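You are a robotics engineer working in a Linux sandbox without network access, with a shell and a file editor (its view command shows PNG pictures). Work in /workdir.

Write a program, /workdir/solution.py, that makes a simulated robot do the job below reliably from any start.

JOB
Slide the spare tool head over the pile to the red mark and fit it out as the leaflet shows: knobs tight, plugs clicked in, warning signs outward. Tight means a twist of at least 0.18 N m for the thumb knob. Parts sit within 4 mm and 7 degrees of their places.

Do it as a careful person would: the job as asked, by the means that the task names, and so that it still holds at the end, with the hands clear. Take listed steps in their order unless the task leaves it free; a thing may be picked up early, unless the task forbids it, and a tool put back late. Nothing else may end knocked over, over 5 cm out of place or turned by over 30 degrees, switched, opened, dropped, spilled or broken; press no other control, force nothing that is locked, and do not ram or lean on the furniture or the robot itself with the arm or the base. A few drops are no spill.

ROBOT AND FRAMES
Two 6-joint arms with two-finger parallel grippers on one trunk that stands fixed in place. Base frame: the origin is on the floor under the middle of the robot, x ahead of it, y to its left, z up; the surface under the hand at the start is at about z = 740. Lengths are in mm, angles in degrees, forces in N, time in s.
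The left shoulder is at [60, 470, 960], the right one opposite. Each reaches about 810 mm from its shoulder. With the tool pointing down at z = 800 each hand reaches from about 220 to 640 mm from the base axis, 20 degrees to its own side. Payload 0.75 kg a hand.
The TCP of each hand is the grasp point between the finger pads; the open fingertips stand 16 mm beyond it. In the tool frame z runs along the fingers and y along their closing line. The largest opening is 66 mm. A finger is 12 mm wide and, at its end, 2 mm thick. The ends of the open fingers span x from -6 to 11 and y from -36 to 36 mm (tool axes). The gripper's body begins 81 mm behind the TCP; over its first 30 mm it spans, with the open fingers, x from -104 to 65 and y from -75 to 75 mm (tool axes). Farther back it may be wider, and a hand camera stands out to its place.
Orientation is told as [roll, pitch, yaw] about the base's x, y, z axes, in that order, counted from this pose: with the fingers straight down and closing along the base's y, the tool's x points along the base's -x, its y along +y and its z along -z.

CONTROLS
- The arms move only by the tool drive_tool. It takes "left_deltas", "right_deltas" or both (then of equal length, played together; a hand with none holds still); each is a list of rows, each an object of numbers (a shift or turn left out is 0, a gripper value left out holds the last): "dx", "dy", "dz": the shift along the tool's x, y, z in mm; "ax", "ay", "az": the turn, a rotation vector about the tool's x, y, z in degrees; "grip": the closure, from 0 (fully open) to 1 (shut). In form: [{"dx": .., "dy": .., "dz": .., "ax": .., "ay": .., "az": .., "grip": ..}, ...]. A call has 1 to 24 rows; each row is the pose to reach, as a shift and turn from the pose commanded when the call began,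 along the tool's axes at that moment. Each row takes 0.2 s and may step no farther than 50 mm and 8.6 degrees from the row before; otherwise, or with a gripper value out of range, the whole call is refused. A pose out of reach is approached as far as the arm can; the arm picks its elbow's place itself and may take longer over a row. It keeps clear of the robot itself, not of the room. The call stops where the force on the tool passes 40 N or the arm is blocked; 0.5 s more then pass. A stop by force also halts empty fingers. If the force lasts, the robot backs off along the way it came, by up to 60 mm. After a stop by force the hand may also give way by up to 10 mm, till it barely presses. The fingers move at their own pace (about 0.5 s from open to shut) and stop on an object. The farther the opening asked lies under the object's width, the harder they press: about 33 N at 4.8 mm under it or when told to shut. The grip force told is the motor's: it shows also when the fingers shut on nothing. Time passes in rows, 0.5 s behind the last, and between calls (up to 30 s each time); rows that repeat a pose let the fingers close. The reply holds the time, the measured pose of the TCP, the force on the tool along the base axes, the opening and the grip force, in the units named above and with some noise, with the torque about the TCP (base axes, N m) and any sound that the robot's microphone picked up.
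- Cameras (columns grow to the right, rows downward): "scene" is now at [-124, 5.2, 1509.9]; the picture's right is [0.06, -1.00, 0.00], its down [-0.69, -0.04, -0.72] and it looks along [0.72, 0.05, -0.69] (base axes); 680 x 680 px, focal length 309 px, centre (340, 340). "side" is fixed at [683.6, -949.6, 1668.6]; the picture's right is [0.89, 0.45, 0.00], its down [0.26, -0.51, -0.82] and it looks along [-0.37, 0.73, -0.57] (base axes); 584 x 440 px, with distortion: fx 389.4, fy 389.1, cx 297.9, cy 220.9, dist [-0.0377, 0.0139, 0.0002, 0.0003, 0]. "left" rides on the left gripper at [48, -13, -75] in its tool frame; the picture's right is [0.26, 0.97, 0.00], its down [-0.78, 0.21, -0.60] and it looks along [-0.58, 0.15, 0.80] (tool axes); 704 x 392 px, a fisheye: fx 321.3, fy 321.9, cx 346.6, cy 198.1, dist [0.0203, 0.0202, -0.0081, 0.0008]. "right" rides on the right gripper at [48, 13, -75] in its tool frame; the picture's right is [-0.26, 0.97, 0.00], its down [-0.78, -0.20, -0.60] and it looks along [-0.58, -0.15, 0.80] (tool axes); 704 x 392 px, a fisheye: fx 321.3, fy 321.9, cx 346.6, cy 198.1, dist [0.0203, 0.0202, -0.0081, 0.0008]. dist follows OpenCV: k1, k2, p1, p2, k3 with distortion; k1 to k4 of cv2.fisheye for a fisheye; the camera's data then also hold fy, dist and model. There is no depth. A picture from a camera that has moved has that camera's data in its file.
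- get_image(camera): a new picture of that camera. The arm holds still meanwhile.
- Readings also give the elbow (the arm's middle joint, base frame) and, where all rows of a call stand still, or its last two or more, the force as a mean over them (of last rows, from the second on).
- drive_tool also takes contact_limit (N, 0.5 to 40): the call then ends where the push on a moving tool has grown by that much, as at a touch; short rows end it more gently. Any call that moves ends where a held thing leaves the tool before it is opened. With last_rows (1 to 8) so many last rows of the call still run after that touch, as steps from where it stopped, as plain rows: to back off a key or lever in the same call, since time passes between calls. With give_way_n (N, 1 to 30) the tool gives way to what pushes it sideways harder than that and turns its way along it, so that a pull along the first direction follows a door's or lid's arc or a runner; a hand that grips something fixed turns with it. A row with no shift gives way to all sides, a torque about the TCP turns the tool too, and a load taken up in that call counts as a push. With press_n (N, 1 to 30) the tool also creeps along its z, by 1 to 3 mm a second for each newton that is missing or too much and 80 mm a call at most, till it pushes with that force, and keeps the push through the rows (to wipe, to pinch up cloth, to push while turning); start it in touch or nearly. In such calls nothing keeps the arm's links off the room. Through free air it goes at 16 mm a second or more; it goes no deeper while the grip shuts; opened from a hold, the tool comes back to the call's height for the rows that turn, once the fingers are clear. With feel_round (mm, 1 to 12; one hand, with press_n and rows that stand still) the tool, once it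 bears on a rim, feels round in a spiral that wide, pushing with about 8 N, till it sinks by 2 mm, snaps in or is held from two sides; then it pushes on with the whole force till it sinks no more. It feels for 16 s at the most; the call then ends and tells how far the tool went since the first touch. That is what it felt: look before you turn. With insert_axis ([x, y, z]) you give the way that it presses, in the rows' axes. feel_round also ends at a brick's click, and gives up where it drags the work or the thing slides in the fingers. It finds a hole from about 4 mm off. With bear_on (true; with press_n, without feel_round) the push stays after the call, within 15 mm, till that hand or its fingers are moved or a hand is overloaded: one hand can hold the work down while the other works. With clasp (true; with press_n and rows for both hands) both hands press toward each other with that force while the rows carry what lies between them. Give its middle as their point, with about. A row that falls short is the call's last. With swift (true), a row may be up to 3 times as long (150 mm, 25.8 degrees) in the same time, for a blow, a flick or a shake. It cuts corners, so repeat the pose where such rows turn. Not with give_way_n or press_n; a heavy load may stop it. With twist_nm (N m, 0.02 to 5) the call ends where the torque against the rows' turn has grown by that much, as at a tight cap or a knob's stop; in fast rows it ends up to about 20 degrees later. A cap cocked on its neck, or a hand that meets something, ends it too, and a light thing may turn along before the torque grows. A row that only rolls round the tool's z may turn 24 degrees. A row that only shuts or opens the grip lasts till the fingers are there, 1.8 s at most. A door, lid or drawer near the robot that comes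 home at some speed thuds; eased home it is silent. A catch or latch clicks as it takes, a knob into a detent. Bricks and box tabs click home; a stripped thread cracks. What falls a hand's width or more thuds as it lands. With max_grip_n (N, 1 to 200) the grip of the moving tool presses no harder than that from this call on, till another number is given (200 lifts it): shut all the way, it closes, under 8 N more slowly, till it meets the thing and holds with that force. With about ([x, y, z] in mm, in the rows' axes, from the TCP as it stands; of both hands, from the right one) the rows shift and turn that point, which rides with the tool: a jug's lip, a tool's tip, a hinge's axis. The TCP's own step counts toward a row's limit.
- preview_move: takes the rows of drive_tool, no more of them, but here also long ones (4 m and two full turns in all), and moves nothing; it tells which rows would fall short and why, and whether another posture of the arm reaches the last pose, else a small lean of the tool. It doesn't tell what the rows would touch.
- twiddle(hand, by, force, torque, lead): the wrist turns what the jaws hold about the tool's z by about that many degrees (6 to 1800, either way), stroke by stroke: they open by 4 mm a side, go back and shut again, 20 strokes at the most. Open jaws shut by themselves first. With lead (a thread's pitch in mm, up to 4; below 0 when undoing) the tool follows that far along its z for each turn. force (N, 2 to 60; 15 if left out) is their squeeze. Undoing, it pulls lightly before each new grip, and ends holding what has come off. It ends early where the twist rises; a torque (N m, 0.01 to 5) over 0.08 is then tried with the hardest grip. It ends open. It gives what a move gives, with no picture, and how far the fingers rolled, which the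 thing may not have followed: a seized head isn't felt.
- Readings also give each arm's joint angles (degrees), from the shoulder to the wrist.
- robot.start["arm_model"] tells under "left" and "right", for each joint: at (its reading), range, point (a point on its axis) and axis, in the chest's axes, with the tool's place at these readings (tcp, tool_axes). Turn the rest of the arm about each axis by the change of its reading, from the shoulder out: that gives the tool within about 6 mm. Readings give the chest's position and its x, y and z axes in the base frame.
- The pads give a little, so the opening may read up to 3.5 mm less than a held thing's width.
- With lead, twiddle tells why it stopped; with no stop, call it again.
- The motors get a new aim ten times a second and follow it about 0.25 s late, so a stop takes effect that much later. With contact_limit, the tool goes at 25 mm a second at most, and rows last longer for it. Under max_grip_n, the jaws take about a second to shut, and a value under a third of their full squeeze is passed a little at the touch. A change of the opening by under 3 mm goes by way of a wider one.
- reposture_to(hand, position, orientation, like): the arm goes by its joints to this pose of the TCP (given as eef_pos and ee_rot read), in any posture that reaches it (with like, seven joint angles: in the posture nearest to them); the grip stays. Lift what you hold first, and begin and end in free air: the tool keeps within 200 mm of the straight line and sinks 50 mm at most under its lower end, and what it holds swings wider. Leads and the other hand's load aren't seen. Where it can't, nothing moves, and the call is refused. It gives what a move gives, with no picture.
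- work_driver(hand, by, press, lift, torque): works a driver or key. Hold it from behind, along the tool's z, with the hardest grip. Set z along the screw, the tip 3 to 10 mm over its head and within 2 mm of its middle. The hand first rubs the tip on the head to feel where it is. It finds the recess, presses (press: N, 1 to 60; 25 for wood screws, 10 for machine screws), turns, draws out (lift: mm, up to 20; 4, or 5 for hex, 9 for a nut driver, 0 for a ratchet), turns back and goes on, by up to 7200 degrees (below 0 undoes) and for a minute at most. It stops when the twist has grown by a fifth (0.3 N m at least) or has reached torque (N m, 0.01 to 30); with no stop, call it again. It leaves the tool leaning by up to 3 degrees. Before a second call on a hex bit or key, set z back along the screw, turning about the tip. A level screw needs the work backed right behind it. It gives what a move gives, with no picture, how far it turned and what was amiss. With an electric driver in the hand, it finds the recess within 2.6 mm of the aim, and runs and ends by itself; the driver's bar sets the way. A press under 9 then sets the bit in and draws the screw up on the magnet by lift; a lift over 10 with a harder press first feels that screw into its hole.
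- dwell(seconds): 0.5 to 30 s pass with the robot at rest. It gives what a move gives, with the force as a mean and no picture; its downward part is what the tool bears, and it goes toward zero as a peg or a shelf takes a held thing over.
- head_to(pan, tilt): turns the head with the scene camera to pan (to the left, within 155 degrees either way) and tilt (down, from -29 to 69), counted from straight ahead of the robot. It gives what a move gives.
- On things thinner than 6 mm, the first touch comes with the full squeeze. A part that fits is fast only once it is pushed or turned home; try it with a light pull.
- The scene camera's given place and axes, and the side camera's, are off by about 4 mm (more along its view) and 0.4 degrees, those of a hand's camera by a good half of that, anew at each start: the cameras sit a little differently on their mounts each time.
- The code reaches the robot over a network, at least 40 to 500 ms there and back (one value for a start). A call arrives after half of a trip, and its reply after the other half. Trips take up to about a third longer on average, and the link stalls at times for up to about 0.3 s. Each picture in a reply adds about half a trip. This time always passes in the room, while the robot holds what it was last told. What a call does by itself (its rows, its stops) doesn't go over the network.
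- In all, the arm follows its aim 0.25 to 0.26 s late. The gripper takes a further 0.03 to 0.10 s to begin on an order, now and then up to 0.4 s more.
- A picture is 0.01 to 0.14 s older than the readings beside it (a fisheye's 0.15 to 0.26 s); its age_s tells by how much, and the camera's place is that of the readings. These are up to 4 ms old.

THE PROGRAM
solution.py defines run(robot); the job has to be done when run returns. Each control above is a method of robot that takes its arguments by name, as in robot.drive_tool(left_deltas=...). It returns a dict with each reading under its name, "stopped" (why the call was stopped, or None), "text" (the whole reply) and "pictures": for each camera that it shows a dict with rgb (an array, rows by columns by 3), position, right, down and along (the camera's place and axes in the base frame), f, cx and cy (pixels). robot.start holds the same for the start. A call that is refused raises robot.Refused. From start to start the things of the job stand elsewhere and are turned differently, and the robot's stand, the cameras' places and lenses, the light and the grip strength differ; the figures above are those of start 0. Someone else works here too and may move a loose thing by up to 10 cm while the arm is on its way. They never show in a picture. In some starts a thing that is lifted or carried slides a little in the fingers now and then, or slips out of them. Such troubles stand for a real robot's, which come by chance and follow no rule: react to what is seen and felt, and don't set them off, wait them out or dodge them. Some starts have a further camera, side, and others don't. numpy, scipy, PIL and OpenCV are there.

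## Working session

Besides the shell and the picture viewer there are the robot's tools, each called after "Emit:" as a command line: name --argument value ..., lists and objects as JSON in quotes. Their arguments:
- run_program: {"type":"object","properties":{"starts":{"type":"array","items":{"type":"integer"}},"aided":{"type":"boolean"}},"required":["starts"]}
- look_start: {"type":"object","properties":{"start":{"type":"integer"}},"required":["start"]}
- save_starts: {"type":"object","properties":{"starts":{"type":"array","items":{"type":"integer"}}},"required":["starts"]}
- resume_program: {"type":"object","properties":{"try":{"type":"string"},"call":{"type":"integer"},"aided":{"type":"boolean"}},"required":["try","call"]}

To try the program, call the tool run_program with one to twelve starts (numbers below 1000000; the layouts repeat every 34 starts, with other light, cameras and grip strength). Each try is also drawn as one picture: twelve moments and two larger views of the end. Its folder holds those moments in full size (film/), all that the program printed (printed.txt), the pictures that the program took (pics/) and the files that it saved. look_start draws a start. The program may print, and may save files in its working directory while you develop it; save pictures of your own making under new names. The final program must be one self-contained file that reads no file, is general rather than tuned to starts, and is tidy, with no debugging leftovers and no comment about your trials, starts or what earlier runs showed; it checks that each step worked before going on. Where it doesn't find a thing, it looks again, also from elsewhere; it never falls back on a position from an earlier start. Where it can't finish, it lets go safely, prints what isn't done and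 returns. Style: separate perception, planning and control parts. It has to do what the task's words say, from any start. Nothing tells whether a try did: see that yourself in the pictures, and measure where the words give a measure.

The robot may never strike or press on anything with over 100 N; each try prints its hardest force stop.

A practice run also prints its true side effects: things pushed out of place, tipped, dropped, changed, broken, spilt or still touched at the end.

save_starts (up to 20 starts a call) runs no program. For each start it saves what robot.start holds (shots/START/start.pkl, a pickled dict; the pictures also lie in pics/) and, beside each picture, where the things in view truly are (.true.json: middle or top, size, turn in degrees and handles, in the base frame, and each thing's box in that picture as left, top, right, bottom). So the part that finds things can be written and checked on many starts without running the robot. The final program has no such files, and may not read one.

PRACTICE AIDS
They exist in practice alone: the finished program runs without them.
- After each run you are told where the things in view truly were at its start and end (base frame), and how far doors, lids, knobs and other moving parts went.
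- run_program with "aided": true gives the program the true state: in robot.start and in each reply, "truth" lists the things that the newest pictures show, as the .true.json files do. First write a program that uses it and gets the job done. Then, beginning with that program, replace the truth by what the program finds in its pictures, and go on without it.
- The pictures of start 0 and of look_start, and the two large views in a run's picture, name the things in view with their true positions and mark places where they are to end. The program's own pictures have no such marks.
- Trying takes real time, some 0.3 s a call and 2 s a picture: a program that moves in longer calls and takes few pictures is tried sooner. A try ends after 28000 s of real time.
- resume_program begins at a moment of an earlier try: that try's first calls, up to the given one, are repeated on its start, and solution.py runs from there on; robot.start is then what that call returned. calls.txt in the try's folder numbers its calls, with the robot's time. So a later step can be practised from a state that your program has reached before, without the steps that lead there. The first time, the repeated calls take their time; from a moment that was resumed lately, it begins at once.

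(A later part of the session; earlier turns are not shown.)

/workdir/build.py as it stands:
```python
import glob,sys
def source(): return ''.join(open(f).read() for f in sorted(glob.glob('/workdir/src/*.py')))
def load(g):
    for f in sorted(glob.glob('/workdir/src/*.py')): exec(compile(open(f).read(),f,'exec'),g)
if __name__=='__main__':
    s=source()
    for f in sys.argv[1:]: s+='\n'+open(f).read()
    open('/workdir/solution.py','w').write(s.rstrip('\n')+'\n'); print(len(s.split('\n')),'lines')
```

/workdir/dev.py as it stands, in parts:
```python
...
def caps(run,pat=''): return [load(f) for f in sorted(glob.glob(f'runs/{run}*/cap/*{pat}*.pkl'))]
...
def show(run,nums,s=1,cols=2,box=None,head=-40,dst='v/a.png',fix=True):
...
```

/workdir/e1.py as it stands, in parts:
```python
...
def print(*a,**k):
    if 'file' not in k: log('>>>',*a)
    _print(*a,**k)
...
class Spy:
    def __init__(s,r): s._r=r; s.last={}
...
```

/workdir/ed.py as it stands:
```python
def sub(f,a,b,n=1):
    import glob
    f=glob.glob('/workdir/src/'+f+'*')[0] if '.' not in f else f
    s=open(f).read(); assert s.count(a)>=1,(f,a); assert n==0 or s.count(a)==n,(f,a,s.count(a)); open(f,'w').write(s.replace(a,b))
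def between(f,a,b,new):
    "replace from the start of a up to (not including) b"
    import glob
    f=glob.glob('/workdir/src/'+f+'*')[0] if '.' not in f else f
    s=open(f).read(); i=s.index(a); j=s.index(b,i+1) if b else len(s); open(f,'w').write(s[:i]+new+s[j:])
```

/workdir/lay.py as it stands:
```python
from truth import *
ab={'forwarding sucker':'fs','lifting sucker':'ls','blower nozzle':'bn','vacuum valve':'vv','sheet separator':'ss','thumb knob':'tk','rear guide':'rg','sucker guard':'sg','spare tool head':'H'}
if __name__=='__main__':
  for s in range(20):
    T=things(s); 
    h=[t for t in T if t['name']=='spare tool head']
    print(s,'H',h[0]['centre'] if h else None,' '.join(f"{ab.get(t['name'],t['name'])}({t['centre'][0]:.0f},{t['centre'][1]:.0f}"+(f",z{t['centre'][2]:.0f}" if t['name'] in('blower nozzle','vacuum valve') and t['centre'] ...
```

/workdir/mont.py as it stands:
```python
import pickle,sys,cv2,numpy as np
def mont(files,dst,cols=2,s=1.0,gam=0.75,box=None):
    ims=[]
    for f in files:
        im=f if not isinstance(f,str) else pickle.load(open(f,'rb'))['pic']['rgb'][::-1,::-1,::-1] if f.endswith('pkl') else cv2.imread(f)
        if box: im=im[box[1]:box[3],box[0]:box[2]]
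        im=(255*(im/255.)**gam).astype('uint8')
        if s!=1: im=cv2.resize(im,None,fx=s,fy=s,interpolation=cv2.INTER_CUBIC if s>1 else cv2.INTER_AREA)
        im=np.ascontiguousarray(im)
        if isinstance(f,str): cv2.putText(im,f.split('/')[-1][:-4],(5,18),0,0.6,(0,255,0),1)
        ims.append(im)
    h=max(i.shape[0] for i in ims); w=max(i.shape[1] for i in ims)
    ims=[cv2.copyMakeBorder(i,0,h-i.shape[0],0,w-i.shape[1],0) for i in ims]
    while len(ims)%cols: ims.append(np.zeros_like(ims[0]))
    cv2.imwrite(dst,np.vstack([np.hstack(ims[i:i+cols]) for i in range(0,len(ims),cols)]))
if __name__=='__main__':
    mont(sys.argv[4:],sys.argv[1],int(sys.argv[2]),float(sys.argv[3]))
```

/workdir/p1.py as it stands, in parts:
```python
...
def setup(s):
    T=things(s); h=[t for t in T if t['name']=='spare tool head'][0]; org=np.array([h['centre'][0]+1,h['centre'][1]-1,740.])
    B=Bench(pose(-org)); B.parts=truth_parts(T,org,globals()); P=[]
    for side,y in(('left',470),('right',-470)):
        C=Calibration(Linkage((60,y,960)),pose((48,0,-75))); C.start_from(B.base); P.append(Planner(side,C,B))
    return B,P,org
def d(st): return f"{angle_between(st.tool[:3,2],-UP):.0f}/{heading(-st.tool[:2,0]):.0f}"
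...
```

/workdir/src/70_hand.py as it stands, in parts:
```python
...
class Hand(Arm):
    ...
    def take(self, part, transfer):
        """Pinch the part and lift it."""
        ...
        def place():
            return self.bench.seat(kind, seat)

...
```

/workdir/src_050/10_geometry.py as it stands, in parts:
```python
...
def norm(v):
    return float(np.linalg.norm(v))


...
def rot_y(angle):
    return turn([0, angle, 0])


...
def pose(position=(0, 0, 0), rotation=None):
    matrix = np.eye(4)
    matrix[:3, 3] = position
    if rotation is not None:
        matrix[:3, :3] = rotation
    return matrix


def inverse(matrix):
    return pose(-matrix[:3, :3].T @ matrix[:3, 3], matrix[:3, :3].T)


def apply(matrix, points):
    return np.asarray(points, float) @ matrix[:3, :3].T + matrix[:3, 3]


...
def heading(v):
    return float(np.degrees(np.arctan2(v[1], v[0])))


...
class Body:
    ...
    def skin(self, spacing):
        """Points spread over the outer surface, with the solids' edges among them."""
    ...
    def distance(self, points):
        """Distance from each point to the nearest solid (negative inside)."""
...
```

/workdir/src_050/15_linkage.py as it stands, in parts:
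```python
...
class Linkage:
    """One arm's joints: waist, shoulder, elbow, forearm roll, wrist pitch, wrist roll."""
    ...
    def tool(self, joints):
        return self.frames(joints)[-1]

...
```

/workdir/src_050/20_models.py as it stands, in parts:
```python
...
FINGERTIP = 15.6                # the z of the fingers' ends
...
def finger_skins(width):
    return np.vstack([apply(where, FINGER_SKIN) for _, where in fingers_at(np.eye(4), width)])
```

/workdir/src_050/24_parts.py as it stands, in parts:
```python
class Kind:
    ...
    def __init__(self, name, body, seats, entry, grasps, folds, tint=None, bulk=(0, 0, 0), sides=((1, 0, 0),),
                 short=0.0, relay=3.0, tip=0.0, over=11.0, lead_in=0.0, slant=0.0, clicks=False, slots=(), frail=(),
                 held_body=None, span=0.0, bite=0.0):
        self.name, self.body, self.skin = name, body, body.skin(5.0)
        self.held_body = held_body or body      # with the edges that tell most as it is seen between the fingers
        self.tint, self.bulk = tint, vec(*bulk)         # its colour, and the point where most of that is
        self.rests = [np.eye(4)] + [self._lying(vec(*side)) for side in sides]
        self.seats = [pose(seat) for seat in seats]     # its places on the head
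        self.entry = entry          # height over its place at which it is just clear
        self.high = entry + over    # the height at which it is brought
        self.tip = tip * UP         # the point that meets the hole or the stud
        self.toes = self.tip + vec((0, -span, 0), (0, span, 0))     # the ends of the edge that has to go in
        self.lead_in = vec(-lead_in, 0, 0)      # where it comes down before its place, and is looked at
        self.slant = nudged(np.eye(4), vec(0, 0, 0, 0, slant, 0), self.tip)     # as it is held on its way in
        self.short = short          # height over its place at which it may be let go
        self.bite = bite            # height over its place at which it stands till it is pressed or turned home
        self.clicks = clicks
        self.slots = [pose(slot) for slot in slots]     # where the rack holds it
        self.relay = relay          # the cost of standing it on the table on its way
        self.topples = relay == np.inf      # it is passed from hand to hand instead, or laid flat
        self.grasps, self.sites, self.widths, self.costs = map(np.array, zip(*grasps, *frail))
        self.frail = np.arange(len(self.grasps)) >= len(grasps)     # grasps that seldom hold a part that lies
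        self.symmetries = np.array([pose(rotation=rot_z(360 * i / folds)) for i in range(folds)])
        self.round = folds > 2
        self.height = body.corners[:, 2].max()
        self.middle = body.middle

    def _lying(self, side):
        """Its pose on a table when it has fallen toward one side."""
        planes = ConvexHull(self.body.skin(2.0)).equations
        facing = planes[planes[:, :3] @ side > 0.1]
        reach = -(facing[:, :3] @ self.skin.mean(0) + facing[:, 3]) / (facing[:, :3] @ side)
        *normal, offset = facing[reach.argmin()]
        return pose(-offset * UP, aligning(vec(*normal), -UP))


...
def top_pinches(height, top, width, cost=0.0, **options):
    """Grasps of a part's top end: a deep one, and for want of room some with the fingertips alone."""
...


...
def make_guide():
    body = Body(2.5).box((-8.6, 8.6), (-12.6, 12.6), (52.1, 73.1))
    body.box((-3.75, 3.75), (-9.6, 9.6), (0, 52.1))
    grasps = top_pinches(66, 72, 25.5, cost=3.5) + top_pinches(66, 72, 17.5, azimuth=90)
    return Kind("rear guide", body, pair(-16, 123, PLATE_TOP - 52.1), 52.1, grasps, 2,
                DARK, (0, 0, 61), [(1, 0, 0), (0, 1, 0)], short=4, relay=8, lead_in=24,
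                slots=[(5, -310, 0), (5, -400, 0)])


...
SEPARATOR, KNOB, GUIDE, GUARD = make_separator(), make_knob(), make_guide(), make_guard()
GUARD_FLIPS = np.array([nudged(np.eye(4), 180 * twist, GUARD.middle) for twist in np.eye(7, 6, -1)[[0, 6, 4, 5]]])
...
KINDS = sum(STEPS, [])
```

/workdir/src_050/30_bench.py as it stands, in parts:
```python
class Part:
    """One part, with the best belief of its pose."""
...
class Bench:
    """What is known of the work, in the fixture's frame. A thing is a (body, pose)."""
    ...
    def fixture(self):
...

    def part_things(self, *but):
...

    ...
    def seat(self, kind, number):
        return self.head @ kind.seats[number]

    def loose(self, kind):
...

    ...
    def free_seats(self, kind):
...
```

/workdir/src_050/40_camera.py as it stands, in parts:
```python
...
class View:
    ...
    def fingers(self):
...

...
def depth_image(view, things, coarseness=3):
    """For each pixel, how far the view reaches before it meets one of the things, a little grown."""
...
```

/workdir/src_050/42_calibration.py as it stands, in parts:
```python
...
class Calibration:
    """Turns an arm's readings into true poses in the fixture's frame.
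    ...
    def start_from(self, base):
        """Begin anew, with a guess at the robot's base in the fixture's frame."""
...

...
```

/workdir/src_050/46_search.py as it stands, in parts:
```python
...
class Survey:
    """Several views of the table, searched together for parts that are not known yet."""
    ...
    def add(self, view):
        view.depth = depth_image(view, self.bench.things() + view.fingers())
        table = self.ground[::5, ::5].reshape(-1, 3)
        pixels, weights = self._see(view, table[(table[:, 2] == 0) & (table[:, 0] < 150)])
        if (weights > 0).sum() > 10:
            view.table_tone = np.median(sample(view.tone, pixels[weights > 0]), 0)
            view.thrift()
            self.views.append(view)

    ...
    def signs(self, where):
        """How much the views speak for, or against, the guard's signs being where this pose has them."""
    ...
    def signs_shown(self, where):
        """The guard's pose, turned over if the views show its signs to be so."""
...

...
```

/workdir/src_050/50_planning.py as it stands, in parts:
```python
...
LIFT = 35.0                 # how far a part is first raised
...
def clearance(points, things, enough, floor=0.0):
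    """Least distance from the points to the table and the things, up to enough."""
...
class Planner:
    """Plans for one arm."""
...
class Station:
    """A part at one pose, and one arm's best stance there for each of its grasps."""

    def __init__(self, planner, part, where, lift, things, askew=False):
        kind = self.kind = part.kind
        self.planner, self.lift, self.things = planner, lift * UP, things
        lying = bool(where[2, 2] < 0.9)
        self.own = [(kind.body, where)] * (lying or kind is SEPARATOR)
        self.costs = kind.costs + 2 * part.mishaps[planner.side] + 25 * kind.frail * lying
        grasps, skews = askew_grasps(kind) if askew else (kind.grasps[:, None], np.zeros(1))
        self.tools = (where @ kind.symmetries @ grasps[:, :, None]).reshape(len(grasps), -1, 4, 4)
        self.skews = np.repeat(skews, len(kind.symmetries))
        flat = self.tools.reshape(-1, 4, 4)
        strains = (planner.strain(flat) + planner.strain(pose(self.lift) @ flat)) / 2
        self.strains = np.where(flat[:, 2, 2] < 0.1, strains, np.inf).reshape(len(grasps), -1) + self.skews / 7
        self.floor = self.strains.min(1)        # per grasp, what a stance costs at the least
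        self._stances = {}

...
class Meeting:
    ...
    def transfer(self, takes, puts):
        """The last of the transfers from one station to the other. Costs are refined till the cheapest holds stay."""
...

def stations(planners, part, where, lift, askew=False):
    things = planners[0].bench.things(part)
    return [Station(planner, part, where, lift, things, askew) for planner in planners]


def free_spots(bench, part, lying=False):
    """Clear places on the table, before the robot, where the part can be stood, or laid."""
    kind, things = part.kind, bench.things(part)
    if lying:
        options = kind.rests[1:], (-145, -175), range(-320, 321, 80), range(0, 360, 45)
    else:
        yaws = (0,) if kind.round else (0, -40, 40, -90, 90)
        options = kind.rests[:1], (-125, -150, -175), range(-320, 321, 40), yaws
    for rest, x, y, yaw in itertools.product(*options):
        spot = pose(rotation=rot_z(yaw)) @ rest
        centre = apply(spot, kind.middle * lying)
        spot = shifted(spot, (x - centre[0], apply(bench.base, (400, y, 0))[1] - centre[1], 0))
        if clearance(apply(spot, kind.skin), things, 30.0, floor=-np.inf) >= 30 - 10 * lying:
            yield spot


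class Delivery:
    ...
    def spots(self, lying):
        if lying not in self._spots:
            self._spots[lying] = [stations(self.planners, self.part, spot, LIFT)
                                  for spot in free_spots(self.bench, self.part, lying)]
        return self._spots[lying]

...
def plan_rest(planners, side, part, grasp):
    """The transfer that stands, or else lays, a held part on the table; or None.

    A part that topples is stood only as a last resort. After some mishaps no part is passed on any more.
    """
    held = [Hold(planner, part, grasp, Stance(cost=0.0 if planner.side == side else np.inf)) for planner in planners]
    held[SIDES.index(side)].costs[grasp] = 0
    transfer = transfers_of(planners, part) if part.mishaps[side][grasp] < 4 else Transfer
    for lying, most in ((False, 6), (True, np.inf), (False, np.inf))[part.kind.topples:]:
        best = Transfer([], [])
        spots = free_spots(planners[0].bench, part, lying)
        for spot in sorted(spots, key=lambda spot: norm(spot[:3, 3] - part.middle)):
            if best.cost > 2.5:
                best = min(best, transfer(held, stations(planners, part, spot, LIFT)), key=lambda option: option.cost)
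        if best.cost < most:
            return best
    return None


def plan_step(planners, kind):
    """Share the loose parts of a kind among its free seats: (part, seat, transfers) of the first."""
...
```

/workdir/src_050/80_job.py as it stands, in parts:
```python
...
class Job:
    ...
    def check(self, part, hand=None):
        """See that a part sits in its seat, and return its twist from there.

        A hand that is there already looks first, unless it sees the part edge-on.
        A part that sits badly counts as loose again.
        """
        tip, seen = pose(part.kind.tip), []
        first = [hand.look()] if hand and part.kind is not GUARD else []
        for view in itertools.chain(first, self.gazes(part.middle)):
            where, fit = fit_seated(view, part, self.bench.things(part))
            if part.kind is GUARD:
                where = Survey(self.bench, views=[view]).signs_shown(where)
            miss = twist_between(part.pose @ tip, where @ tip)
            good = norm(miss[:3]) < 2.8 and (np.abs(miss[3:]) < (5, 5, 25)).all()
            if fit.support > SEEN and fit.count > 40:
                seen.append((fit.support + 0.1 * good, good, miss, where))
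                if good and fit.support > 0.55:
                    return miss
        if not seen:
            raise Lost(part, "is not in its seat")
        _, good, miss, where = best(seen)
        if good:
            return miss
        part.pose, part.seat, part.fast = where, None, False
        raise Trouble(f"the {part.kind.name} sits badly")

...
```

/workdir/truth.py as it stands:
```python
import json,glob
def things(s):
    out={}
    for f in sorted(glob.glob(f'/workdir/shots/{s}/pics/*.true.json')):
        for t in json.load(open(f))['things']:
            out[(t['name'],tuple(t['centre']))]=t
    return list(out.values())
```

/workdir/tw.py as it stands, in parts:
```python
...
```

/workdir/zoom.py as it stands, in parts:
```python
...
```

View /workdir/v/a.png

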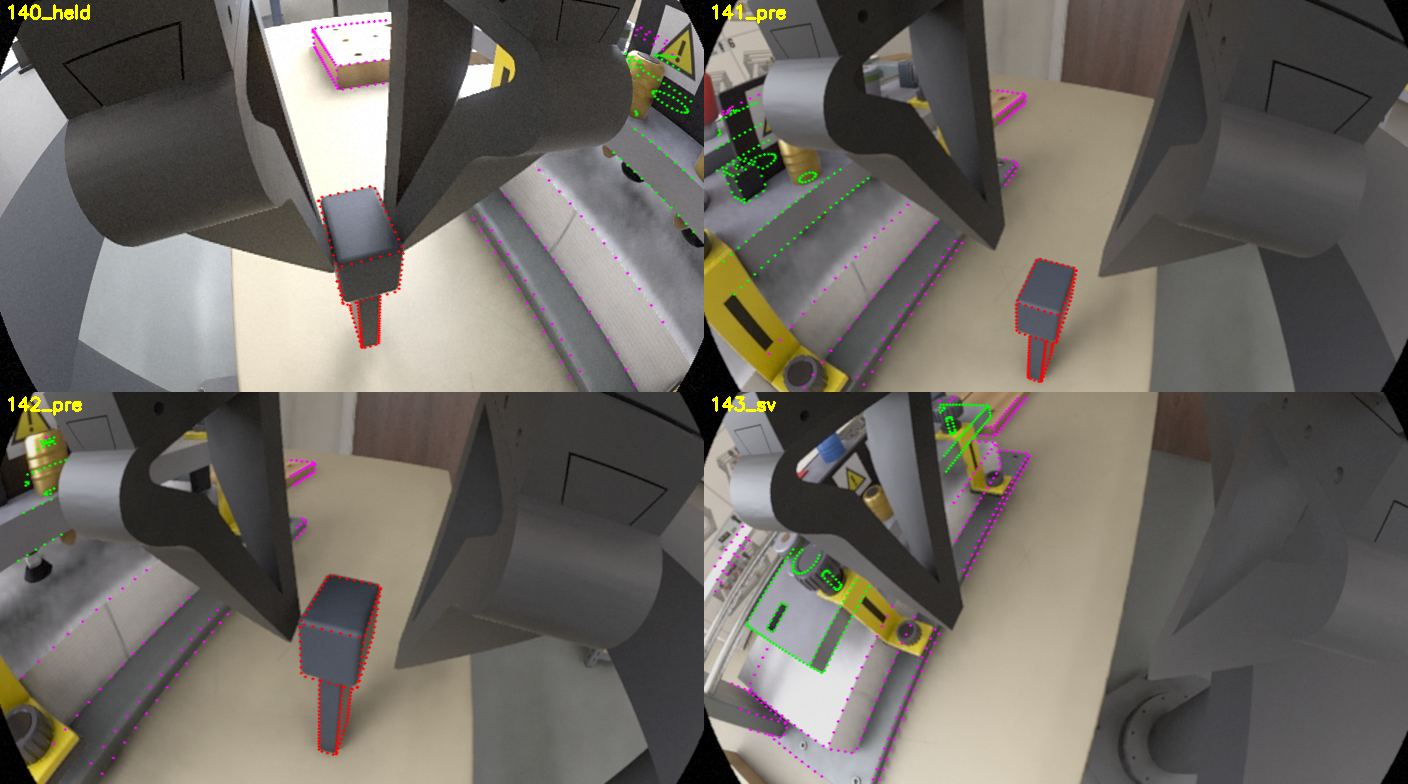

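```bash
cd /workdir && n=$(grep -n ">>>" runs/051_start25/log.txt | head -1 | cut -d: -f1); sed -n "4p" runs/051_start25/log.txt | cut -c1-330; tail -n +$((n-6)) runs/051_start25/log.txt | cut -c1-260 | head -75; cat p1.py | head -40
```

```text
== searched 26 26 134.1 rg[5 -310 0] rg[6 -400 0] sg[76 -356 0] bn[-185 70 0] bn[-75 412 0] vv[-98 453 0] fs[220 184 0] fs[232 351 0] ls[138 256 0] ls[-16 455 0] tk[-107 -324 0] tk[-200 -100 0] ss[-117 -442 0] ss[159 -158 0] missing []
    twist 0.28 [-14.0, 13.9, -0.4] 28.2 29.3
    twist 0.47 [-14.7, 13.6, -0.2] 28.2 29.2
== ls 1 left 1 g 9 30/-20 30/-50 cost 1.7 t 820.5
   [76] pre [-1.0 -0.8 0.0 0.0 0.0 0.0] 0.67 124 cam None
   [77] pre [0.1 -0.1 0.0 0.0 0.0 -0.0] 0.71 153 cam None
   squeeze 5 0.0
>>> Trying again: the lifting sucker was missed by the fingers.
== searched 3 80 859.9 rg[5 -310 0] rg[6 -400 0] sg[76 -356 0] bn[-185 70 0] bn[-75 412 0] vv[-98 453 0] fs[220 184 0] fs[232 351 0] ls[-16 455 0] ls[150 251 9]L missing []
== ls 1 left 1 g 10 40/-80 40/-40 cost 2.2 t 859.9
   [81] pre [-0.2 -0.6 0.0 0.0 0.0 0.0] 0.76 114 cam (0.65, 325)
   [82] pre [-0.1 -0.0 0.0 0.0 0.0 0.0] 0.74 164 cam (0.69, 202)
   squeeze 5 16.2
   grip left 15.6 28.7 [-7.7, -2.1, 2.3]
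   [83] held [0.8 -0.1 -0.5 0.9 0.3 -0.7] 0.63 138 cam 0.76 w 15.6
   [84] held [0.2 0.0 -0.0 -0.1 -0.0 0.1] 0.56 137 cam 0.7 w 15.6
   settle [0.0 0.0 49.8] [-0.5 1.3 -0.7]
   settle [0.0 0.0 49.8] [0.5 0.0 1.8]
   tip to [0.0 0.0 41.8] [-0.1 -0.4 42.4] [2.1, -1.7, 4.3]
   [85] held [0.0 -0.1 -0.0 -0.7 -0.0 0.5] 0.5 127 cam 0.75 w 15.6
   tip to [0.5 0.2 27.4] [-0.4 0.6 25.2] [2.3, -2.0, 5.5]
   tip to [0.5 0.2 10.2] [-0.1 0.8 7.4] [0.9, -2.5, 4.9]
   tip to [0.5 0.2 0.0] [1.0 -0.4 -0.1] [-12.0, 16.8, 1.7]
   [86] seated ls [0.1 -0.3 -0.3 0.6 1.0 -0.0] z 52.9 0.76 67 cam 0.71
== ls 0 left 2 g 39 36/-12 36/-39 cost 10.6 t 924.7
   [87] pre [-0.9 0.2 -0.2 -0.2 -0.9 -0.7] 0.72 91 cam None
   [88] pre [0.3 -0.1 0.3 0.1 0.3 -0.1] 0.69 108 cam None
   squeeze 5 23.7
>>> Trying again: the lifting sucker was missed by the fingers.
== searched 3 91 972.3 rg[5 -310 0] rg[6 -400 0] sg[76 -356 0] bn[-185 70 0] bn[-75 412 0] vv[-98 453 0] fs[220 184 0] fs[232 351 0] ls[151 251 9]L missing []
== ls 0 left 2 g 18 36/-19 36/-39 cost 11.4 t 972.3
   [92] pre [-0.4 1.1 0.0 -0.0 -0.4 -0.9] 0.81 71 cam None
   [93] pre [0.3 -0.3 0.6 0.2 0.6 0.2] 0.7 105 cam None
   squeeze 5 21.9
   grip left 21.0 27.4 [-11.6, 5.4, 3.8]
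   ! left 1001.4 ['stopped in row 5 (left hand): the held thing left the tool; the commanded pose is now the measured one']
>>> Trying again: the lifting sucker slipped out of the left hand.
== searched 3 96 1024.9 rg[5 -310 0] rg[6 -400 0] sg[76 -356 0] bn[-185 70 0] bn[-75 412 0] vv[-98 453 0] fs[220 184 0] fs[232 351 0] ls[152 253 9]L missing []
== ls 0 left 2 g 39 37/-12 36/-39 cost 10.5 t 1024.9
   [97] pre [-0.2 0.7 -0.0 -0.1 -0.5 -0.8] 0.77 90 cam None
   [98] pre [0.2 -0.5 0.5 0.2 0.5 -0.2] 0.72 109 cam None
   squeeze 5 18.9
   ! left 1049.6 ['stopped in row 1 (left hand): the held thing left the tool; the commanded pose is now the measured one']
>>> Trying again: the left hand was stopped.
== ls 0 left 2 g 18 36/-20 36/-39 cost 11.2 t 1054.4
   [99] pre [-2.1 0.7 -0.3 -0.1 -0.4 -0.3] 0.76 62 cam None
   [100] pre [-0.1 -0.0 0.4 0.1 0.3 0.2] 0.65 116 cam None
   squeeze 5 20.1
   ! left 1074.2 ['stopped in row 1 (left hand): the held thing left the tool; the commanded pose is now the measured one']
>>> Trying again: the left hand was stopped.
== ls 0 left 2 g 60 37/-14 36/-39 cost 11.5 t 1078.8
   [101] pre [0.3 -0.0 -0.2 -0.1 -0.3 -0.4] 0.75 83 cam None
   [102] pre [0.3 0.6 0.3 0.1 0.2 -0.2] 0.72 99 cam None
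   squeeze 5 16.2
   grip left 15.3 29.0 [-6.6, 2.5, 5.1]
   [103] held [3.9 -0.2 1.4 0.4 0.7 0.5] 0.8 79 cam None w 15.3
   [104] held [0.0 -0.0 -0.0 -0.0 -0.1 -0.2] 0.76 79 cam 0.68 w 15.3
== ls 0 right 1 g 63 32/155 60/170 cost 10.3 t 1127.1
   [105] pre [0.2 1.2 -0.6 -0.4 -0.6 0.9] 0.82 124 cam (0.64, 168)
   [106] pre [0.2 -0.2 -0.0 -0.1 -0.1 0.1] 0.81 117 cam (0.71, 143)
   squeeze 5 16.2
   grip right 15.6 27.2 [5.5, 5.7, -1.1]
   [107] held [-1.1 0.0 1.2 0.8 -0.4 1.5] 0.75 70 cam 0.64 w 15.6
   [108] held [0.5 0.1 -1.6 -0.1 0.5 -0.0] 0.75 70 cam 0.6 w 15.6
   settle [0.0 0.0 49.8] [0.3 -0.0 -0.3]
   settle [0.0 0.0 49.8] [-0.2 -0.1 -0.3]
   tip to [0.0 0.0 41.8] [-0.5 -0.3 39.8] [0.1, -1.9, 3.4]
   [109] held [-0.1 0.1 0.3 -0.0 -0.1 0.1] 0.77 55 cam 0.63 w 15.6
   tip to [-0.5 -0.3 24.4] [-0.3 0.2 23.8] [1.3, 2.4, 4.0]
   tip to [-0.5 -0.3 8.8] [-0.5 -0.7 9.7] [3.7, 4.0, 5.0]
   tip to [-0.5 -0.3 0.0] [-0.4 0.2 -0.5] [-8.5, -13.4, 4.8]
   [110] seated ls [-0.0 0.6 -0.5 -0.2 -0.4 -0.0] z 52.7 0.72 68 cam 0.63
== fs 0 left 2 g 10 40/-10 40/-70 cost 0.9 t 1191.5
   [111] pre [1.4 -0.4 0.0 0.0 0.0 0.0] 0.62 161 cam None
   [112] pre [-0.2 0.1 0.0 0.0 0.0 -0.0] 0.65 203 cam None
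   squeeze 5 22.2
from dev import *
from truth import things
from tw import truth_parts
from lay import ab
def setup(s):
    T=things(s); h=[t for t in T if t['name']=='spare tool head'][0]; org=np.array([h['centre'][0]+1,h['centre'][1]-1,740.])
    B=Bench(pose(-org)); B.parts=truth_parts(T,org,globals()); P=[]
    for side,y in(('left',470),('right',-470)):
        C=Calibration(Linkage((60,y,960)),pose((48,0,-75))); C.start_from(B.base); P.append(Planner(side,C,B))
    return B,P,org
def d(st): return f"{angle_between(st.tool[:3,2],-UP):.0f}/{heading(-st.tool[:2,0]):.0f}"
if __name__=='__main__':
  for s in map(int,sys.argv[1:]):
    B,P,org=setup(s); B.head=pose((0,-40,0)); t0=time.time(); out=[]
    for k in KINDS:
        while B.loose(k) and B.free_seats(k):
            r=plan_step(P,k)
            if not r: p=B.loose(k)[0]; n=B.free_seats(k)[0]; out.append(f"{ab[k.name]}{n}:FAIL{p.pose[:2,3].round()}")
            else:
                p,n,ts=r; out.append(f"{ab[k.name]}{n}:"+'+'.join(f"{t.side[0]}{t.cost:.0f}({d(t.take)}>{d(t.put)})" if t.cost>4 else t.side[0] for t in ts))
            p.pose=B.seat(k,n); p.seat=n
    print(s,org[:2],f'{time.time()-t0:.0f}s',' '.join(out),flush=True)
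```

```bash
cd /workdir && python - <<'E'
from dev import *
for v in caps('051_start25'):
    if int(v.name[:3]) in (76,77,87,88): print(v.name, v.d['where'][:3,3], v.d['where'][:3,2], v.d['width'], (v.pose@inverse(v.mount))[:3,3])
show('051_start25',[76,77,78,88])
E
awk '$2>818 && $2<846' runs/051_start25/calls.txt
```

```text
076_pre [136.5  254.65   0.  ] [0. 0. 1.] 33.0 [125.71 258.75 113.72]
077_pre [136.58 254.57   0.  ] [0. 0. 1.] 33.0 [136.85 253.75  72.12]
087_pre [148.88 250.85   8.95] [ 0.96 -0.28  0.11] 33.6 [192.48 241.53  66.07]
088_pre [149.21 250.78   9.26] [ 0.96 -0.28  0.1 ] 33.6 [206.37 235.11  27.46]
380 818.8 s drive_tool
381 820.5 s drive_tool
382 823.1 s drive_tool
383 827.2 s drive_tool
384 827.5 s get_image
385 829.7 s drive_tool
386 830.1 s get_image
387 831.4 s drive_tool
388 832.5 s drive_tool
389 833.6 s drive_tool
390 836.7 s drive_tool
391 837.9 s drive_tool
392 839.2 s drive_tool
393 840.7 s drive_tool
394 842.5 s drive_tool
395 844.2 s drive_tool
```

View /workdir/v/a.png

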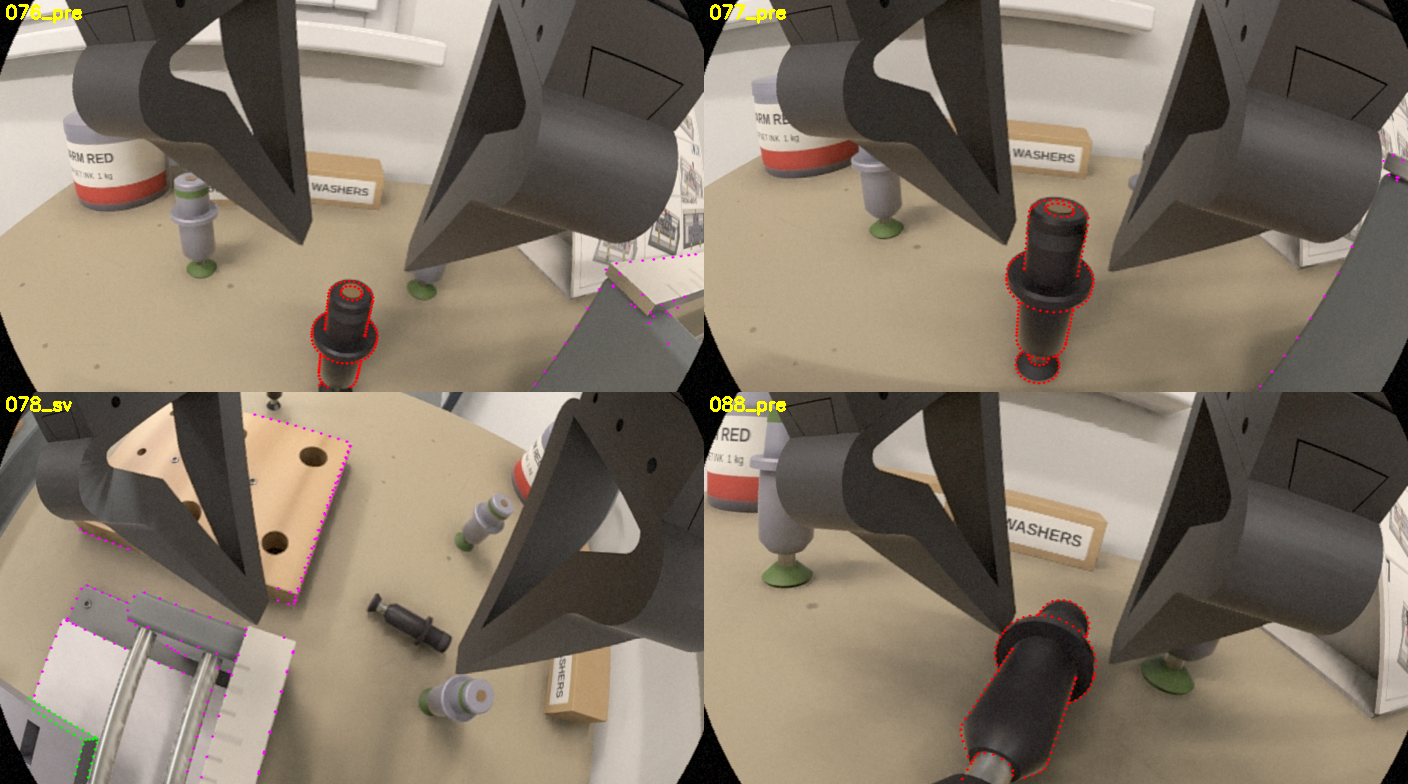

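```bash
cd /workdir && cat src/20_models.py && python - <<'E'
from p1 import *
for k in KINDS:
    f=np.array([-k.body.distance(apply(g,finger_skins(w+1))).min() for g,w in zip(k.grasps,k.widths)])
    print(k.name,{i:round(x,1) for i,x in enumerate(f) if x>0.3})
E
cat tw.py truth.py | head -60
```

```text
# =============================================================================
# Models: the hand, the fixture and the parts
# =============================================================================

SIDES = ("left", "right")
OPENING = 66.0
PINCH = vec(2.5, 0, 6)          # the middle of the pads, in the tool's frame
FINGERTIP = 15.6                # the z of the fingers' ends


def outward(side):
    """The sense of y toward an arm's own side."""
    return 1 if side == "left" else -1


def make_finger():
    """The finger on the tool's +y side, at an opening of 0."""
    finger = Body(3.0)
    finger.hull(vec((7.7, 0.3, 15.6), (-2, 0.2, 15.2), (7.5, 1.2, 15.6), (-2, 1.2, 15.2),
                    (19, 5.8, -40), (19.2, 24.3, -40), (-27, 7, -52), (-23, 25, -42),
                    (19, 8, -60), (19, 26, -60), (-22, 8, -60), (-22, 26, -60)))
    finger.hull(vec(*[(x, y, z) for x, z in ((18, -39), (25, -45), (27.3, -51), (25, -57), (18, -61))
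                      for y in (1.7 - 0.103 * z, 26.2)]))
    finger.box((-21, 19), (8, 26.2), (-82, -60), edges=False)
    finger.lines([(19, 5.8, -39.7), (7.7, 0.3, 15.6), (-2, 0.2, 15.0), (-25.5, 6.7, -48.5)])
    finger.lines([(7.5, 1.1, 15.8), (19.2, 24.3, -40)])
    return finger


def make_palm():
    """The left gripper's body with its two cameras; the right one is its mirror image."""
    palm = Body(10.0)
    palm.hull(vec(*[(x, side * y, z) for x, y in ((21, 75), (-27, 75), (-37, 20))
                    for side in (1, -1) for z in (-101, -80)]))
    palm.hull(vec(*[(x, y, z) for x, z in ((20, -100), (42, -79), (55, -69), (65, -83), (52, -94))
                    for y in (-25, -4)]))
    palm.hull(vec(*[(x, y, z) for x, z in ((-30, -112), (-64, -117), (-103, -101), (-112, -123),
                                           (-70, -143), (-30, -130)) for y in (-22, 22)]))
    palm.box((-32, 20), (-22, 22), (-150, -101)).box((-26, 26), (-27, 27), (-215, -150))
    return palm


FINGER, PALM = make_finger(), make_palm()
FINGER_SKIN = FINGER.skin(6.0)
PALM_SKINS = {"left": PALM.skin(11.0)}
PALM_SKINS["right"] = PALM_SKINS["left"] * (1, -1, 1)


def fingers_at(tool, width):
    """Both fingers as (body, pose); the second one is the mirror image of the first."""
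    return [(FINGER, tool @ pose((0, side * width / 2, 0), np.diag([1, side, 1]))) for side in (1, -1)]


def hand_at(side, tool, width):
    return fingers_at(tool, width) + [(PALM, tool @ pose(rotation=np.diag([1, outward(side), 1])))]


def finger_skins(width):
    return np.vstack([apply(where, FINGER_SKIN) for _, where in fingers_at(np.eye(4), width)])
sheet separator {192: np.float64(0.4), 204: np.float64(0.4)}
thumb knob {}
lifting sucker {18: np.float64(0.9), 19: np.float64(1.5), 20: np.float64(1.2), 40: np.float64(0.6), 41: np.float64(1.0), 83: np.float64(0.5)}
forwarding sucker {18: np.float64(1.1), 19: np.float64(1.5), 20: np.float64(1.2), 40: np.float64(0.6), 41: np.float64(1.0), 83: np.float64(0.5)}
vacuum valve {}
blower nozzle {}
sucker guard {}
rear guide {}
"truth -> parts in the fixture frame"
def truth_parts(T,org,g):
    pose,rot_z,rot_y,Part,np=g['pose'],g['rot_z'],g['rot_y'],g['Part'],g['np']; out=[]
    K={k.name:k for k in g['KINDS']}
    for t in T:
        if t['name'] not in K: continue
        k=K[t['name']]; c=np.array(t['centre'])-org; R=rot_z(t['yaw']+90)
        if t.get('tilt',0)>45: R=rot_z(t['yaw']-90)@rot_y(90)
        mid=np.array([-17. if k is g['SEPARATOR'] else 0,0,{'thumb knob':14,'vacuum valve':21,'blower nozzle':23,'sucker guard':24,'sheet separator':34.3}.get(k.name,37)])
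        P=pose(c-R@mid,R)
        if abs(P[2,3])<1.5 and t.get('tilt',0)<45: P[2,3]=0
        out.append(Part(k,P))
    return out
import json,glob
def things(s):
    out={}
    for f in sorted(glob.glob(f'/workdir/shots/{s}/pics/*.true.json')):
        for t in json.load(open(f))['things']:
            out[(t['name'],tuple(t['centre']))]=t
    return list(out.values())
```

```bash
cd /workdir && python - <<'E'
from p1 import *
for k in KINDS:
    f=[]
    for g,w in zip(k.grasps,k.widths):
        p=apply(inverse(g),k.body.skin(1.5)); q=p*(1,0,1)+(0,9.0,0)
        # inside the finger's side profile
        x,y,z=p.T; inside=(z<15.6)&(z>-30)&(x<7.7+(15.6-z)*0.203)&(x>-2-(15.6-z)*0.37)
        f.append((np.abs(y[inside])-w/2-0.06*(15.6-z[inside])).max() if inside.any() else 0)
    print(k.name,{i:float(round(x,1)) for i,x in enumerate(f) if x>0.6})
E
python - <<'E'
import os; os.chdir('/workdir')
from p1 import *
def setup2(x0,y0):
    org=np.array([x0,y0,740.]); B=Bench(pose(-org)); P=[]
    for side,y in(('left',470),('right',-470)):
        C=Calibration(Linkage((60,y,960)),pose((48,0,-75))); C.start_from(B.base); P.append(Planner(side,C,B))
    B.head=pose((0,-40,0))
    for k in KINDS:
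        for n in range(len(k.seats)):
            if k not in (GUARD,GUIDE): p=Part(k,B.seat(k,n)); p.seat=n; B.parts.append(p)
    return B,P
B,P=setup2(490,-30)
g=Part(GUARD,B.seat(GUARD,0)@pose(rotation=rot_y(5.7))); B.parts.append(g)
r=plan_step(P,GUARD); print(r and [(t.side,t.grasp,t.cost) for t in r[2]])
v=[v for v in caps('051_start21') if v.name[:3] in('152','156')]
for x in v: print(x.d['where'])
g.pose=v[1].d['where']; B.head=pose((0,v[1].d['head'],0))
r=plan_step(P,GUARD); print(r and [(t.side,t.grasp,t.cost) for t in r[2]])
E
grep -n "^==\|HEAD" runs/051_start21/log.txt | tail -22 | cut -c1-150
```

```text
sheet separator {179: 17.4, 191: 17.4, 192: 22.1, 204: 22.1}
thumb knob {}
lifting sucker {17: 1.5, 18: 3.3, 19: 3.2, 20: 4.1, 39: 1.7, 40: 3.5, 41: 4.4, 61: 1.3, 62: 3.1, 82: 1.4, 83: 3.2}
forwarding sucker {17: 0.8, 18: 3.1, 19: 3.0, 20: 4.0, 39: 1.0, 40: 3.3, 41: 4.3, 61: 0.7, 62: 2.9, 82: 0.7, 83: 3.0}
vacuum valve {}
blower nozzle {}
sucker guard {}
rear guide {}
[('right', 8, np.float64(1.0289036602218622))]
[[  0.99  -0.     0.1  -36.28]
 [  0.     1.    -0.   -42.57]
 [ -0.1    0.     0.99  99.92]
 [  0.     0.     0.     1.  ]]
[[  1.     0.     0.1  -36.84]
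 [ -0.     1.     0.   -42.55]
 [ -0.1   -0.     1.   100.6 ]
 [  0.     0.     0.     1.  ]]
[('right', 8, np.float64(1.0000905378933846))]
21:== square 0 right 1 20/-0 t 185.0
24:== ss 1 right 1 g 8 20/-12 20/-0 cost 3.3 t 196.4
37:== square 0 left 1 20/-0 t 233.9
40:== tk 0 right 1 g 6 0/30 0/40 cost 0.3 t 251.5
52:== tighten right 0 304.0 t 287.6
92:== tk 1 right 1 g 8 20/-0 20/50 cost 0.4 t 478.6
104:== tighten left 12 152.0 t 521.2
163:== ls 0 right 1 g 9 30/60 30/40 cost 0.7 t 780.7
178:== ls 1 left 1 g 10 40/-100 40/-40 cost 2.0 t 825.6
193:== fs 1 left 1 g 10 40/-40 40/-10 cost 2.1 t 870.8
216:== fs 0 left 2 g 7 10/-10 10/-60 cost 0.3 t 924.3
223:== fs 0 right 1 g 7 10/60 10/40 cost 0.4 t 959.5
238:== vv 0 left 1 g 12 60/-70 60/-30 cost 8.6 t 1002.9
281:== pressin 0 right 1 20/40 t 1093.2
291:== bn 1 right 1 g 29 20/60 20/50 cost 1.3 t 1113.7
309:== bn 0 left 1 g 31 40/40 40/-60 cost 3.2 t 1153.1
328:== sg 0 right 1 g 8 20/90 20/90 cost 1.3 t 1196.5
335:   HEAD moved -2.5 to -42.5
351:== rg 0 right 1 g 90 0/90 0/90 cost 1.3 t 1262.3
367:== rg 1 right 1 g 93 30/90 30/90 cost 6.0 t 1308.8
392:== slide right 30/40 t 1371.9
394:   HEAD moved 3.8 to -38.7
```

```bash
cd /workdir && python - <<'E'
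from p1 import *
def setup2(x0,y0):
    org=np.array([x0,y0,740.]); B=Bench(pose(-org)); P=[]
    for side,y in(('left',470),('right',-470)):
        C=Calibration(Linkage((60,y,960)),pose((48,0,-75))); C.start_from(B.base); P.append(Planner(side,C,B))
    B.head=pose((0,-42.5,0))
    for k in KINDS:
        for n in range(len(k.seats)):
            if k not in (GUARD,GUIDE): p=Part(k,B.seat(k,n)); p.seat=n; B.parts.append(p)
    return B,P
B,P=setup2(490,-30)
g=Part(GUARD,B.seat(GUARD,0)); g.seat=0; B.parts.append(g)
for v in caps('051_start21'):
    if v.name[:3] in('152','154','156','158'):
        S=Survey(B,views=[v]); print([round(S.signs(w),2) for w in v.d['where']@GUARD_FLIPS])
show('051_start21',[152,154,156,158])
E
```

```text
[np.float64(0.03), 0.0, np.float64(-0.02), 0.0]
[0.0, 0.0, 0.0, 0.0]
[np.float64(0.18), 0.0, np.float64(0.18), 0.0]
[np.float64(0.17), 0.0, np.float64(0.08), 0.0]
```

View /workdir/v/a.png

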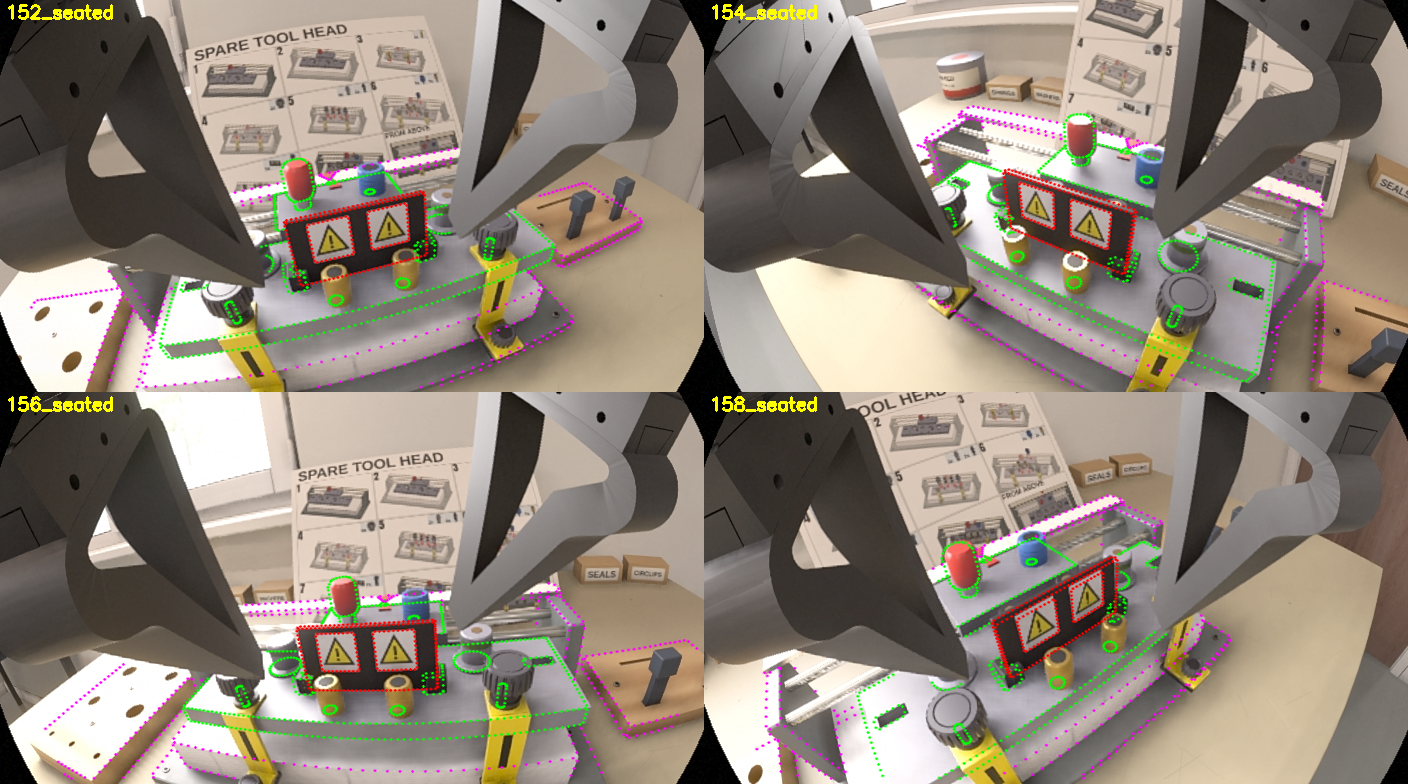

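```bash
cd /workdir && python - <<'E'
from ed import *
sub('46',"view.depth = depth_image(view, self.bench.things() + view.fingers())","view.depth = depth_image(view, self.bench.things(*self.lost) + view.fingers())")
sub('80',"where = Survey(self.bench, views=[view]).signs_shown(where)","where = Survey(self.bench, [part], [view]).signs_shown(where)")
sub('80',"good = norm(miss[:3]) < 2.8 and (np.abs(miss[3:]) < (5, 5, 25)).all()","good = norm(miss[:3]) < 2.8 and (np.abs(miss[3:]) < (5, 6.8 if part.kind is GUARD else 5, 25)).all()")
sub('24',"""        self.frail = np.arange""","""        self.costs += 4 * np.array([self._fouling(*grasp) for grasp in zip(self.grasps, self.widths)]).clip(0, 2)
        self.frail = np.arange""")
sub('24',"""    def _lying(self, side):""","""    def _fouling(self, grasp, width):
        \"\"\"By how much a wider piece of the part keeps the fingers from shutting on a grasp's site.\"\"\"
        x, y, z = apply(inverse(grasp), self.body.skin(2.0)).T
        back = FINGERTIP - z
        between = (back > 0) & (back < 45) & (x < 7.7 + 0.2 * back) & (x > -2 - 0.37 * back)
        return np.max(np.abs(y) - width / 2 - 0.06 * back - 0.5, where=between, initial=0.0)

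    def _lying(self, side):""")
sub('24',"""    grasps = top_pinches(66, 72, 25.5, cost=3.5) + top_pinches(66, 72, 17.5, azimuth=90)""",
"""    grasps = [grasp for azimuth, width, cost in ((0, 25.5, 3.5), (180, 25.5, 3.5), (90, 17.5, 0), (-90, 17.5, 0))
              for grasp in top_pinches(66, 72, width, cost, azimuth=azimuth)]""")
sub('50',"def __init__(self, planner, part, where, lift, things, askew=False):","def __init__(self, planner, part, where, lift, things, askew=False, price=0.0):")
sub('50',"""        self.strains = np.where(flat[:, 2, 2] < 0.1, strains, np.inf).reshape(len(grasps), -1) + self.skews / 7
""","""        self.strains = np.where(flat[:, 2, 2] < 0.1, strains + price, np.inf).reshape(len(grasps), -1) + self.skews / 7
        if kind is GUIDE:       # it is best not turned about
            self.strains[:, 1::2] += 3
""")
sub('50',"""def stations(planners, part, where, lift, askew=False):
    things = planners[0].bench.things(part)
    return [Station(planner, part, where, lift, things, askew) for planner in planners]


def free_spots(bench, part, lying=False):
    \"\"\"Clear places on the table, before the robot, where the part can be stood, or laid.\"\"\"
""","""def stations(planners, part, where, lift, **options):
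    things = planners[0].bench.things(part)
    return [Station(planner, part, where, lift, things, **options) for planner in planners]


def spot_stations(planners, part, spot):
    \"\"\"The stations at a spot on the table. It costs more toward the front edge, over which a part may fall.\"\"\"
    return stations(planners, part, spot, LIFT, price=max(0.0, -125 - apply(spot, part.kind.middle)[0]) / 35)


def free_spots(bench, part, lying=False):
    \"\"\"Clear places on the table, before the robot, where the part can be stood, or laid.\"\"\"
""")
sub('50',"""        options = kind.rests[:1], (-125, -150, -175), range(-320, 321, 40), yaws""","""        options = kind.rests[:1], (-122, -136, -155, -175), range(-320, 321, 40), yaws""")
sub('50',"""        if clearance(apply(spot, kind.skin), things, 30.0, floor=-np.inf) >= 30 - 10 * lying:""","""        skin = apply(spot, kind.skin)
        if (clearance(skin, bench.fixture(), 18.0, -np.inf) >= 18
                and clearance(skin, bench.part_things(part), 30.0, -np.inf) >= 30 - 10 * lying):""")
sub('50',"""    kind, things = part.kind, bench.things(part)
    if lying:""","""    kind = part.kind
    if lying:""")
sub('50',"""            self._spots[lying] = [stations(self.planners, self.part, spot, LIFT)""","""            self._spots[lying] = [spot_stations(self.planners, self.part, spot)""")
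sub('50',"""transfer(held, stations(planners, part, spot, LIFT))""","""transfer(held, spot_stations(planners, part, spot))""")
E
grep -n "stations(\|free_spots" src/*.py; cat > p5.py <<'E'
from p1 import *
for s in map(int,sys.argv[1:]):
    B,P,org=setup(s); B.head=pose((0,-40,0)); t0=time.time(); out=[]
    for k in KINDS:
        while B.loose(k) and B.free_seats(k):
            r=plan_step(P,k)
            if not r: p=B.loose(k)[0]; n=B.free_seats(k)[0]; out.append(f"{ab[k.name]}{n}:FAIL")
            else:
                p,n,ts=r
                flip=k is GUIDE and abs(heading((ts[-1].put.tool@inverse(inverse(p.pose)@ts[0].take.tool) if len(ts)==1 else ts[1].put.tool@inverse(ts[1].take.tool)@ts[0].put.tool@inverse(ts[0].take.tool)@p.pose)[:3,0]))>90
                if len(ts)>1 or flip: out.append(f"{ab[k.name]}{n}:"+'+'.join(f"{t.side[0]}{t.cost:.0f}" for t in ts)+f"@{ts[0].place[0,3]:.0f}"+' FLIP'*int(flip))
            p.pose=B.seat(k,n); p.seat=n
    print(s,org[:2],f'{time.time()-t0:.0f}s',' '.join(out),flush=True)
E
ls shots; (python p5.py 1 2 3 5 6 8 9 10 > o1.txt &) ; python p5.py 13 14 15 16 17 18 19 ; sleep 20; cat o1.txt
```

```text
src/50_planning.py:307:def stations(planners, part, where, lift, **options):
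src/50_planning.py:312:def spot_stations(planners, part, spot):
src/50_planning.py:314:    return stations(planners, part, spot, LIFT, price=max(0.0, -125 - apply(spot, part.kind.middle)[0]) / 35)
src/50_planning.py:317:def free_spots(bench, part, lying=False):
src/50_planning.py:340:        self.start = stations(planners, part, part.pose, LIFT, askew=True)
src/50_planning.py:345:            self._spots[lying] = [spot_stations(self.planners, self.part, spot)
src/50_planning.py:346:                                  for spot in free_spots(self.bench, self.part, lying)]
src/50_planning.py:352:        end = stations(self.planners, self.part, shifted(self.bench.seat(kind, seat), kind.short * UP),
src/50_planning.py:402:        spots = free_spots(planners[0].bench, part, lying)
src/50_planning.py:405:                best = min(best, transfer(held, spot_stations(planners, part, spot)), key=lambda option: option.cost)
src/50_planning.py:439:    ends = [stations(planners, plug, where, 0) for where in places]
src/50_planning.py:447:    before = stations(planners, Part(WEB, separator.pose), separator.pose, 5)
0
1
10
11
12
13
14
15
16
17
18
19
2
3
4
5
6
7
8
9
13 [490. -30.] 20s rg1:r2+l1@-122
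14 [490. 120.] 66s tk1:FAIL bn0:FAIL rg1:r1+l1@-122
15 [490. -80.] 25s ls0:l0+r0@-122
16 [490. -30.] 34s fs0:l1+r0@-122 rg1:r2+l1@-122
17 [490.  20.] 34s ss1:FAIL rg1:r1+l1@-122
18 [490.  20.] 22s rg1:r1+l1@-122
19 [490. -80.] 33s ss1:FAIL fs0:l0+r1@-122
1 [540. -30.] 22s ls0:FAIL fs0:l1+r0@-122 rg1:r2+l2@-122
2 [490.  20.] 48s tk1:FAIL fs0:l7+r0@-122 rg1:r1+l1@-122
3 [490. 120.] 61s ss1:r6+l2@-122 bn0:FAIL bn1:FAIL rg1:r1+l1@-122
5 [490.  70.] 23s rg1:r1+l1@-122
6 [440.  20.] 61s tk1:FAIL rg1:r1+l1@-122
```

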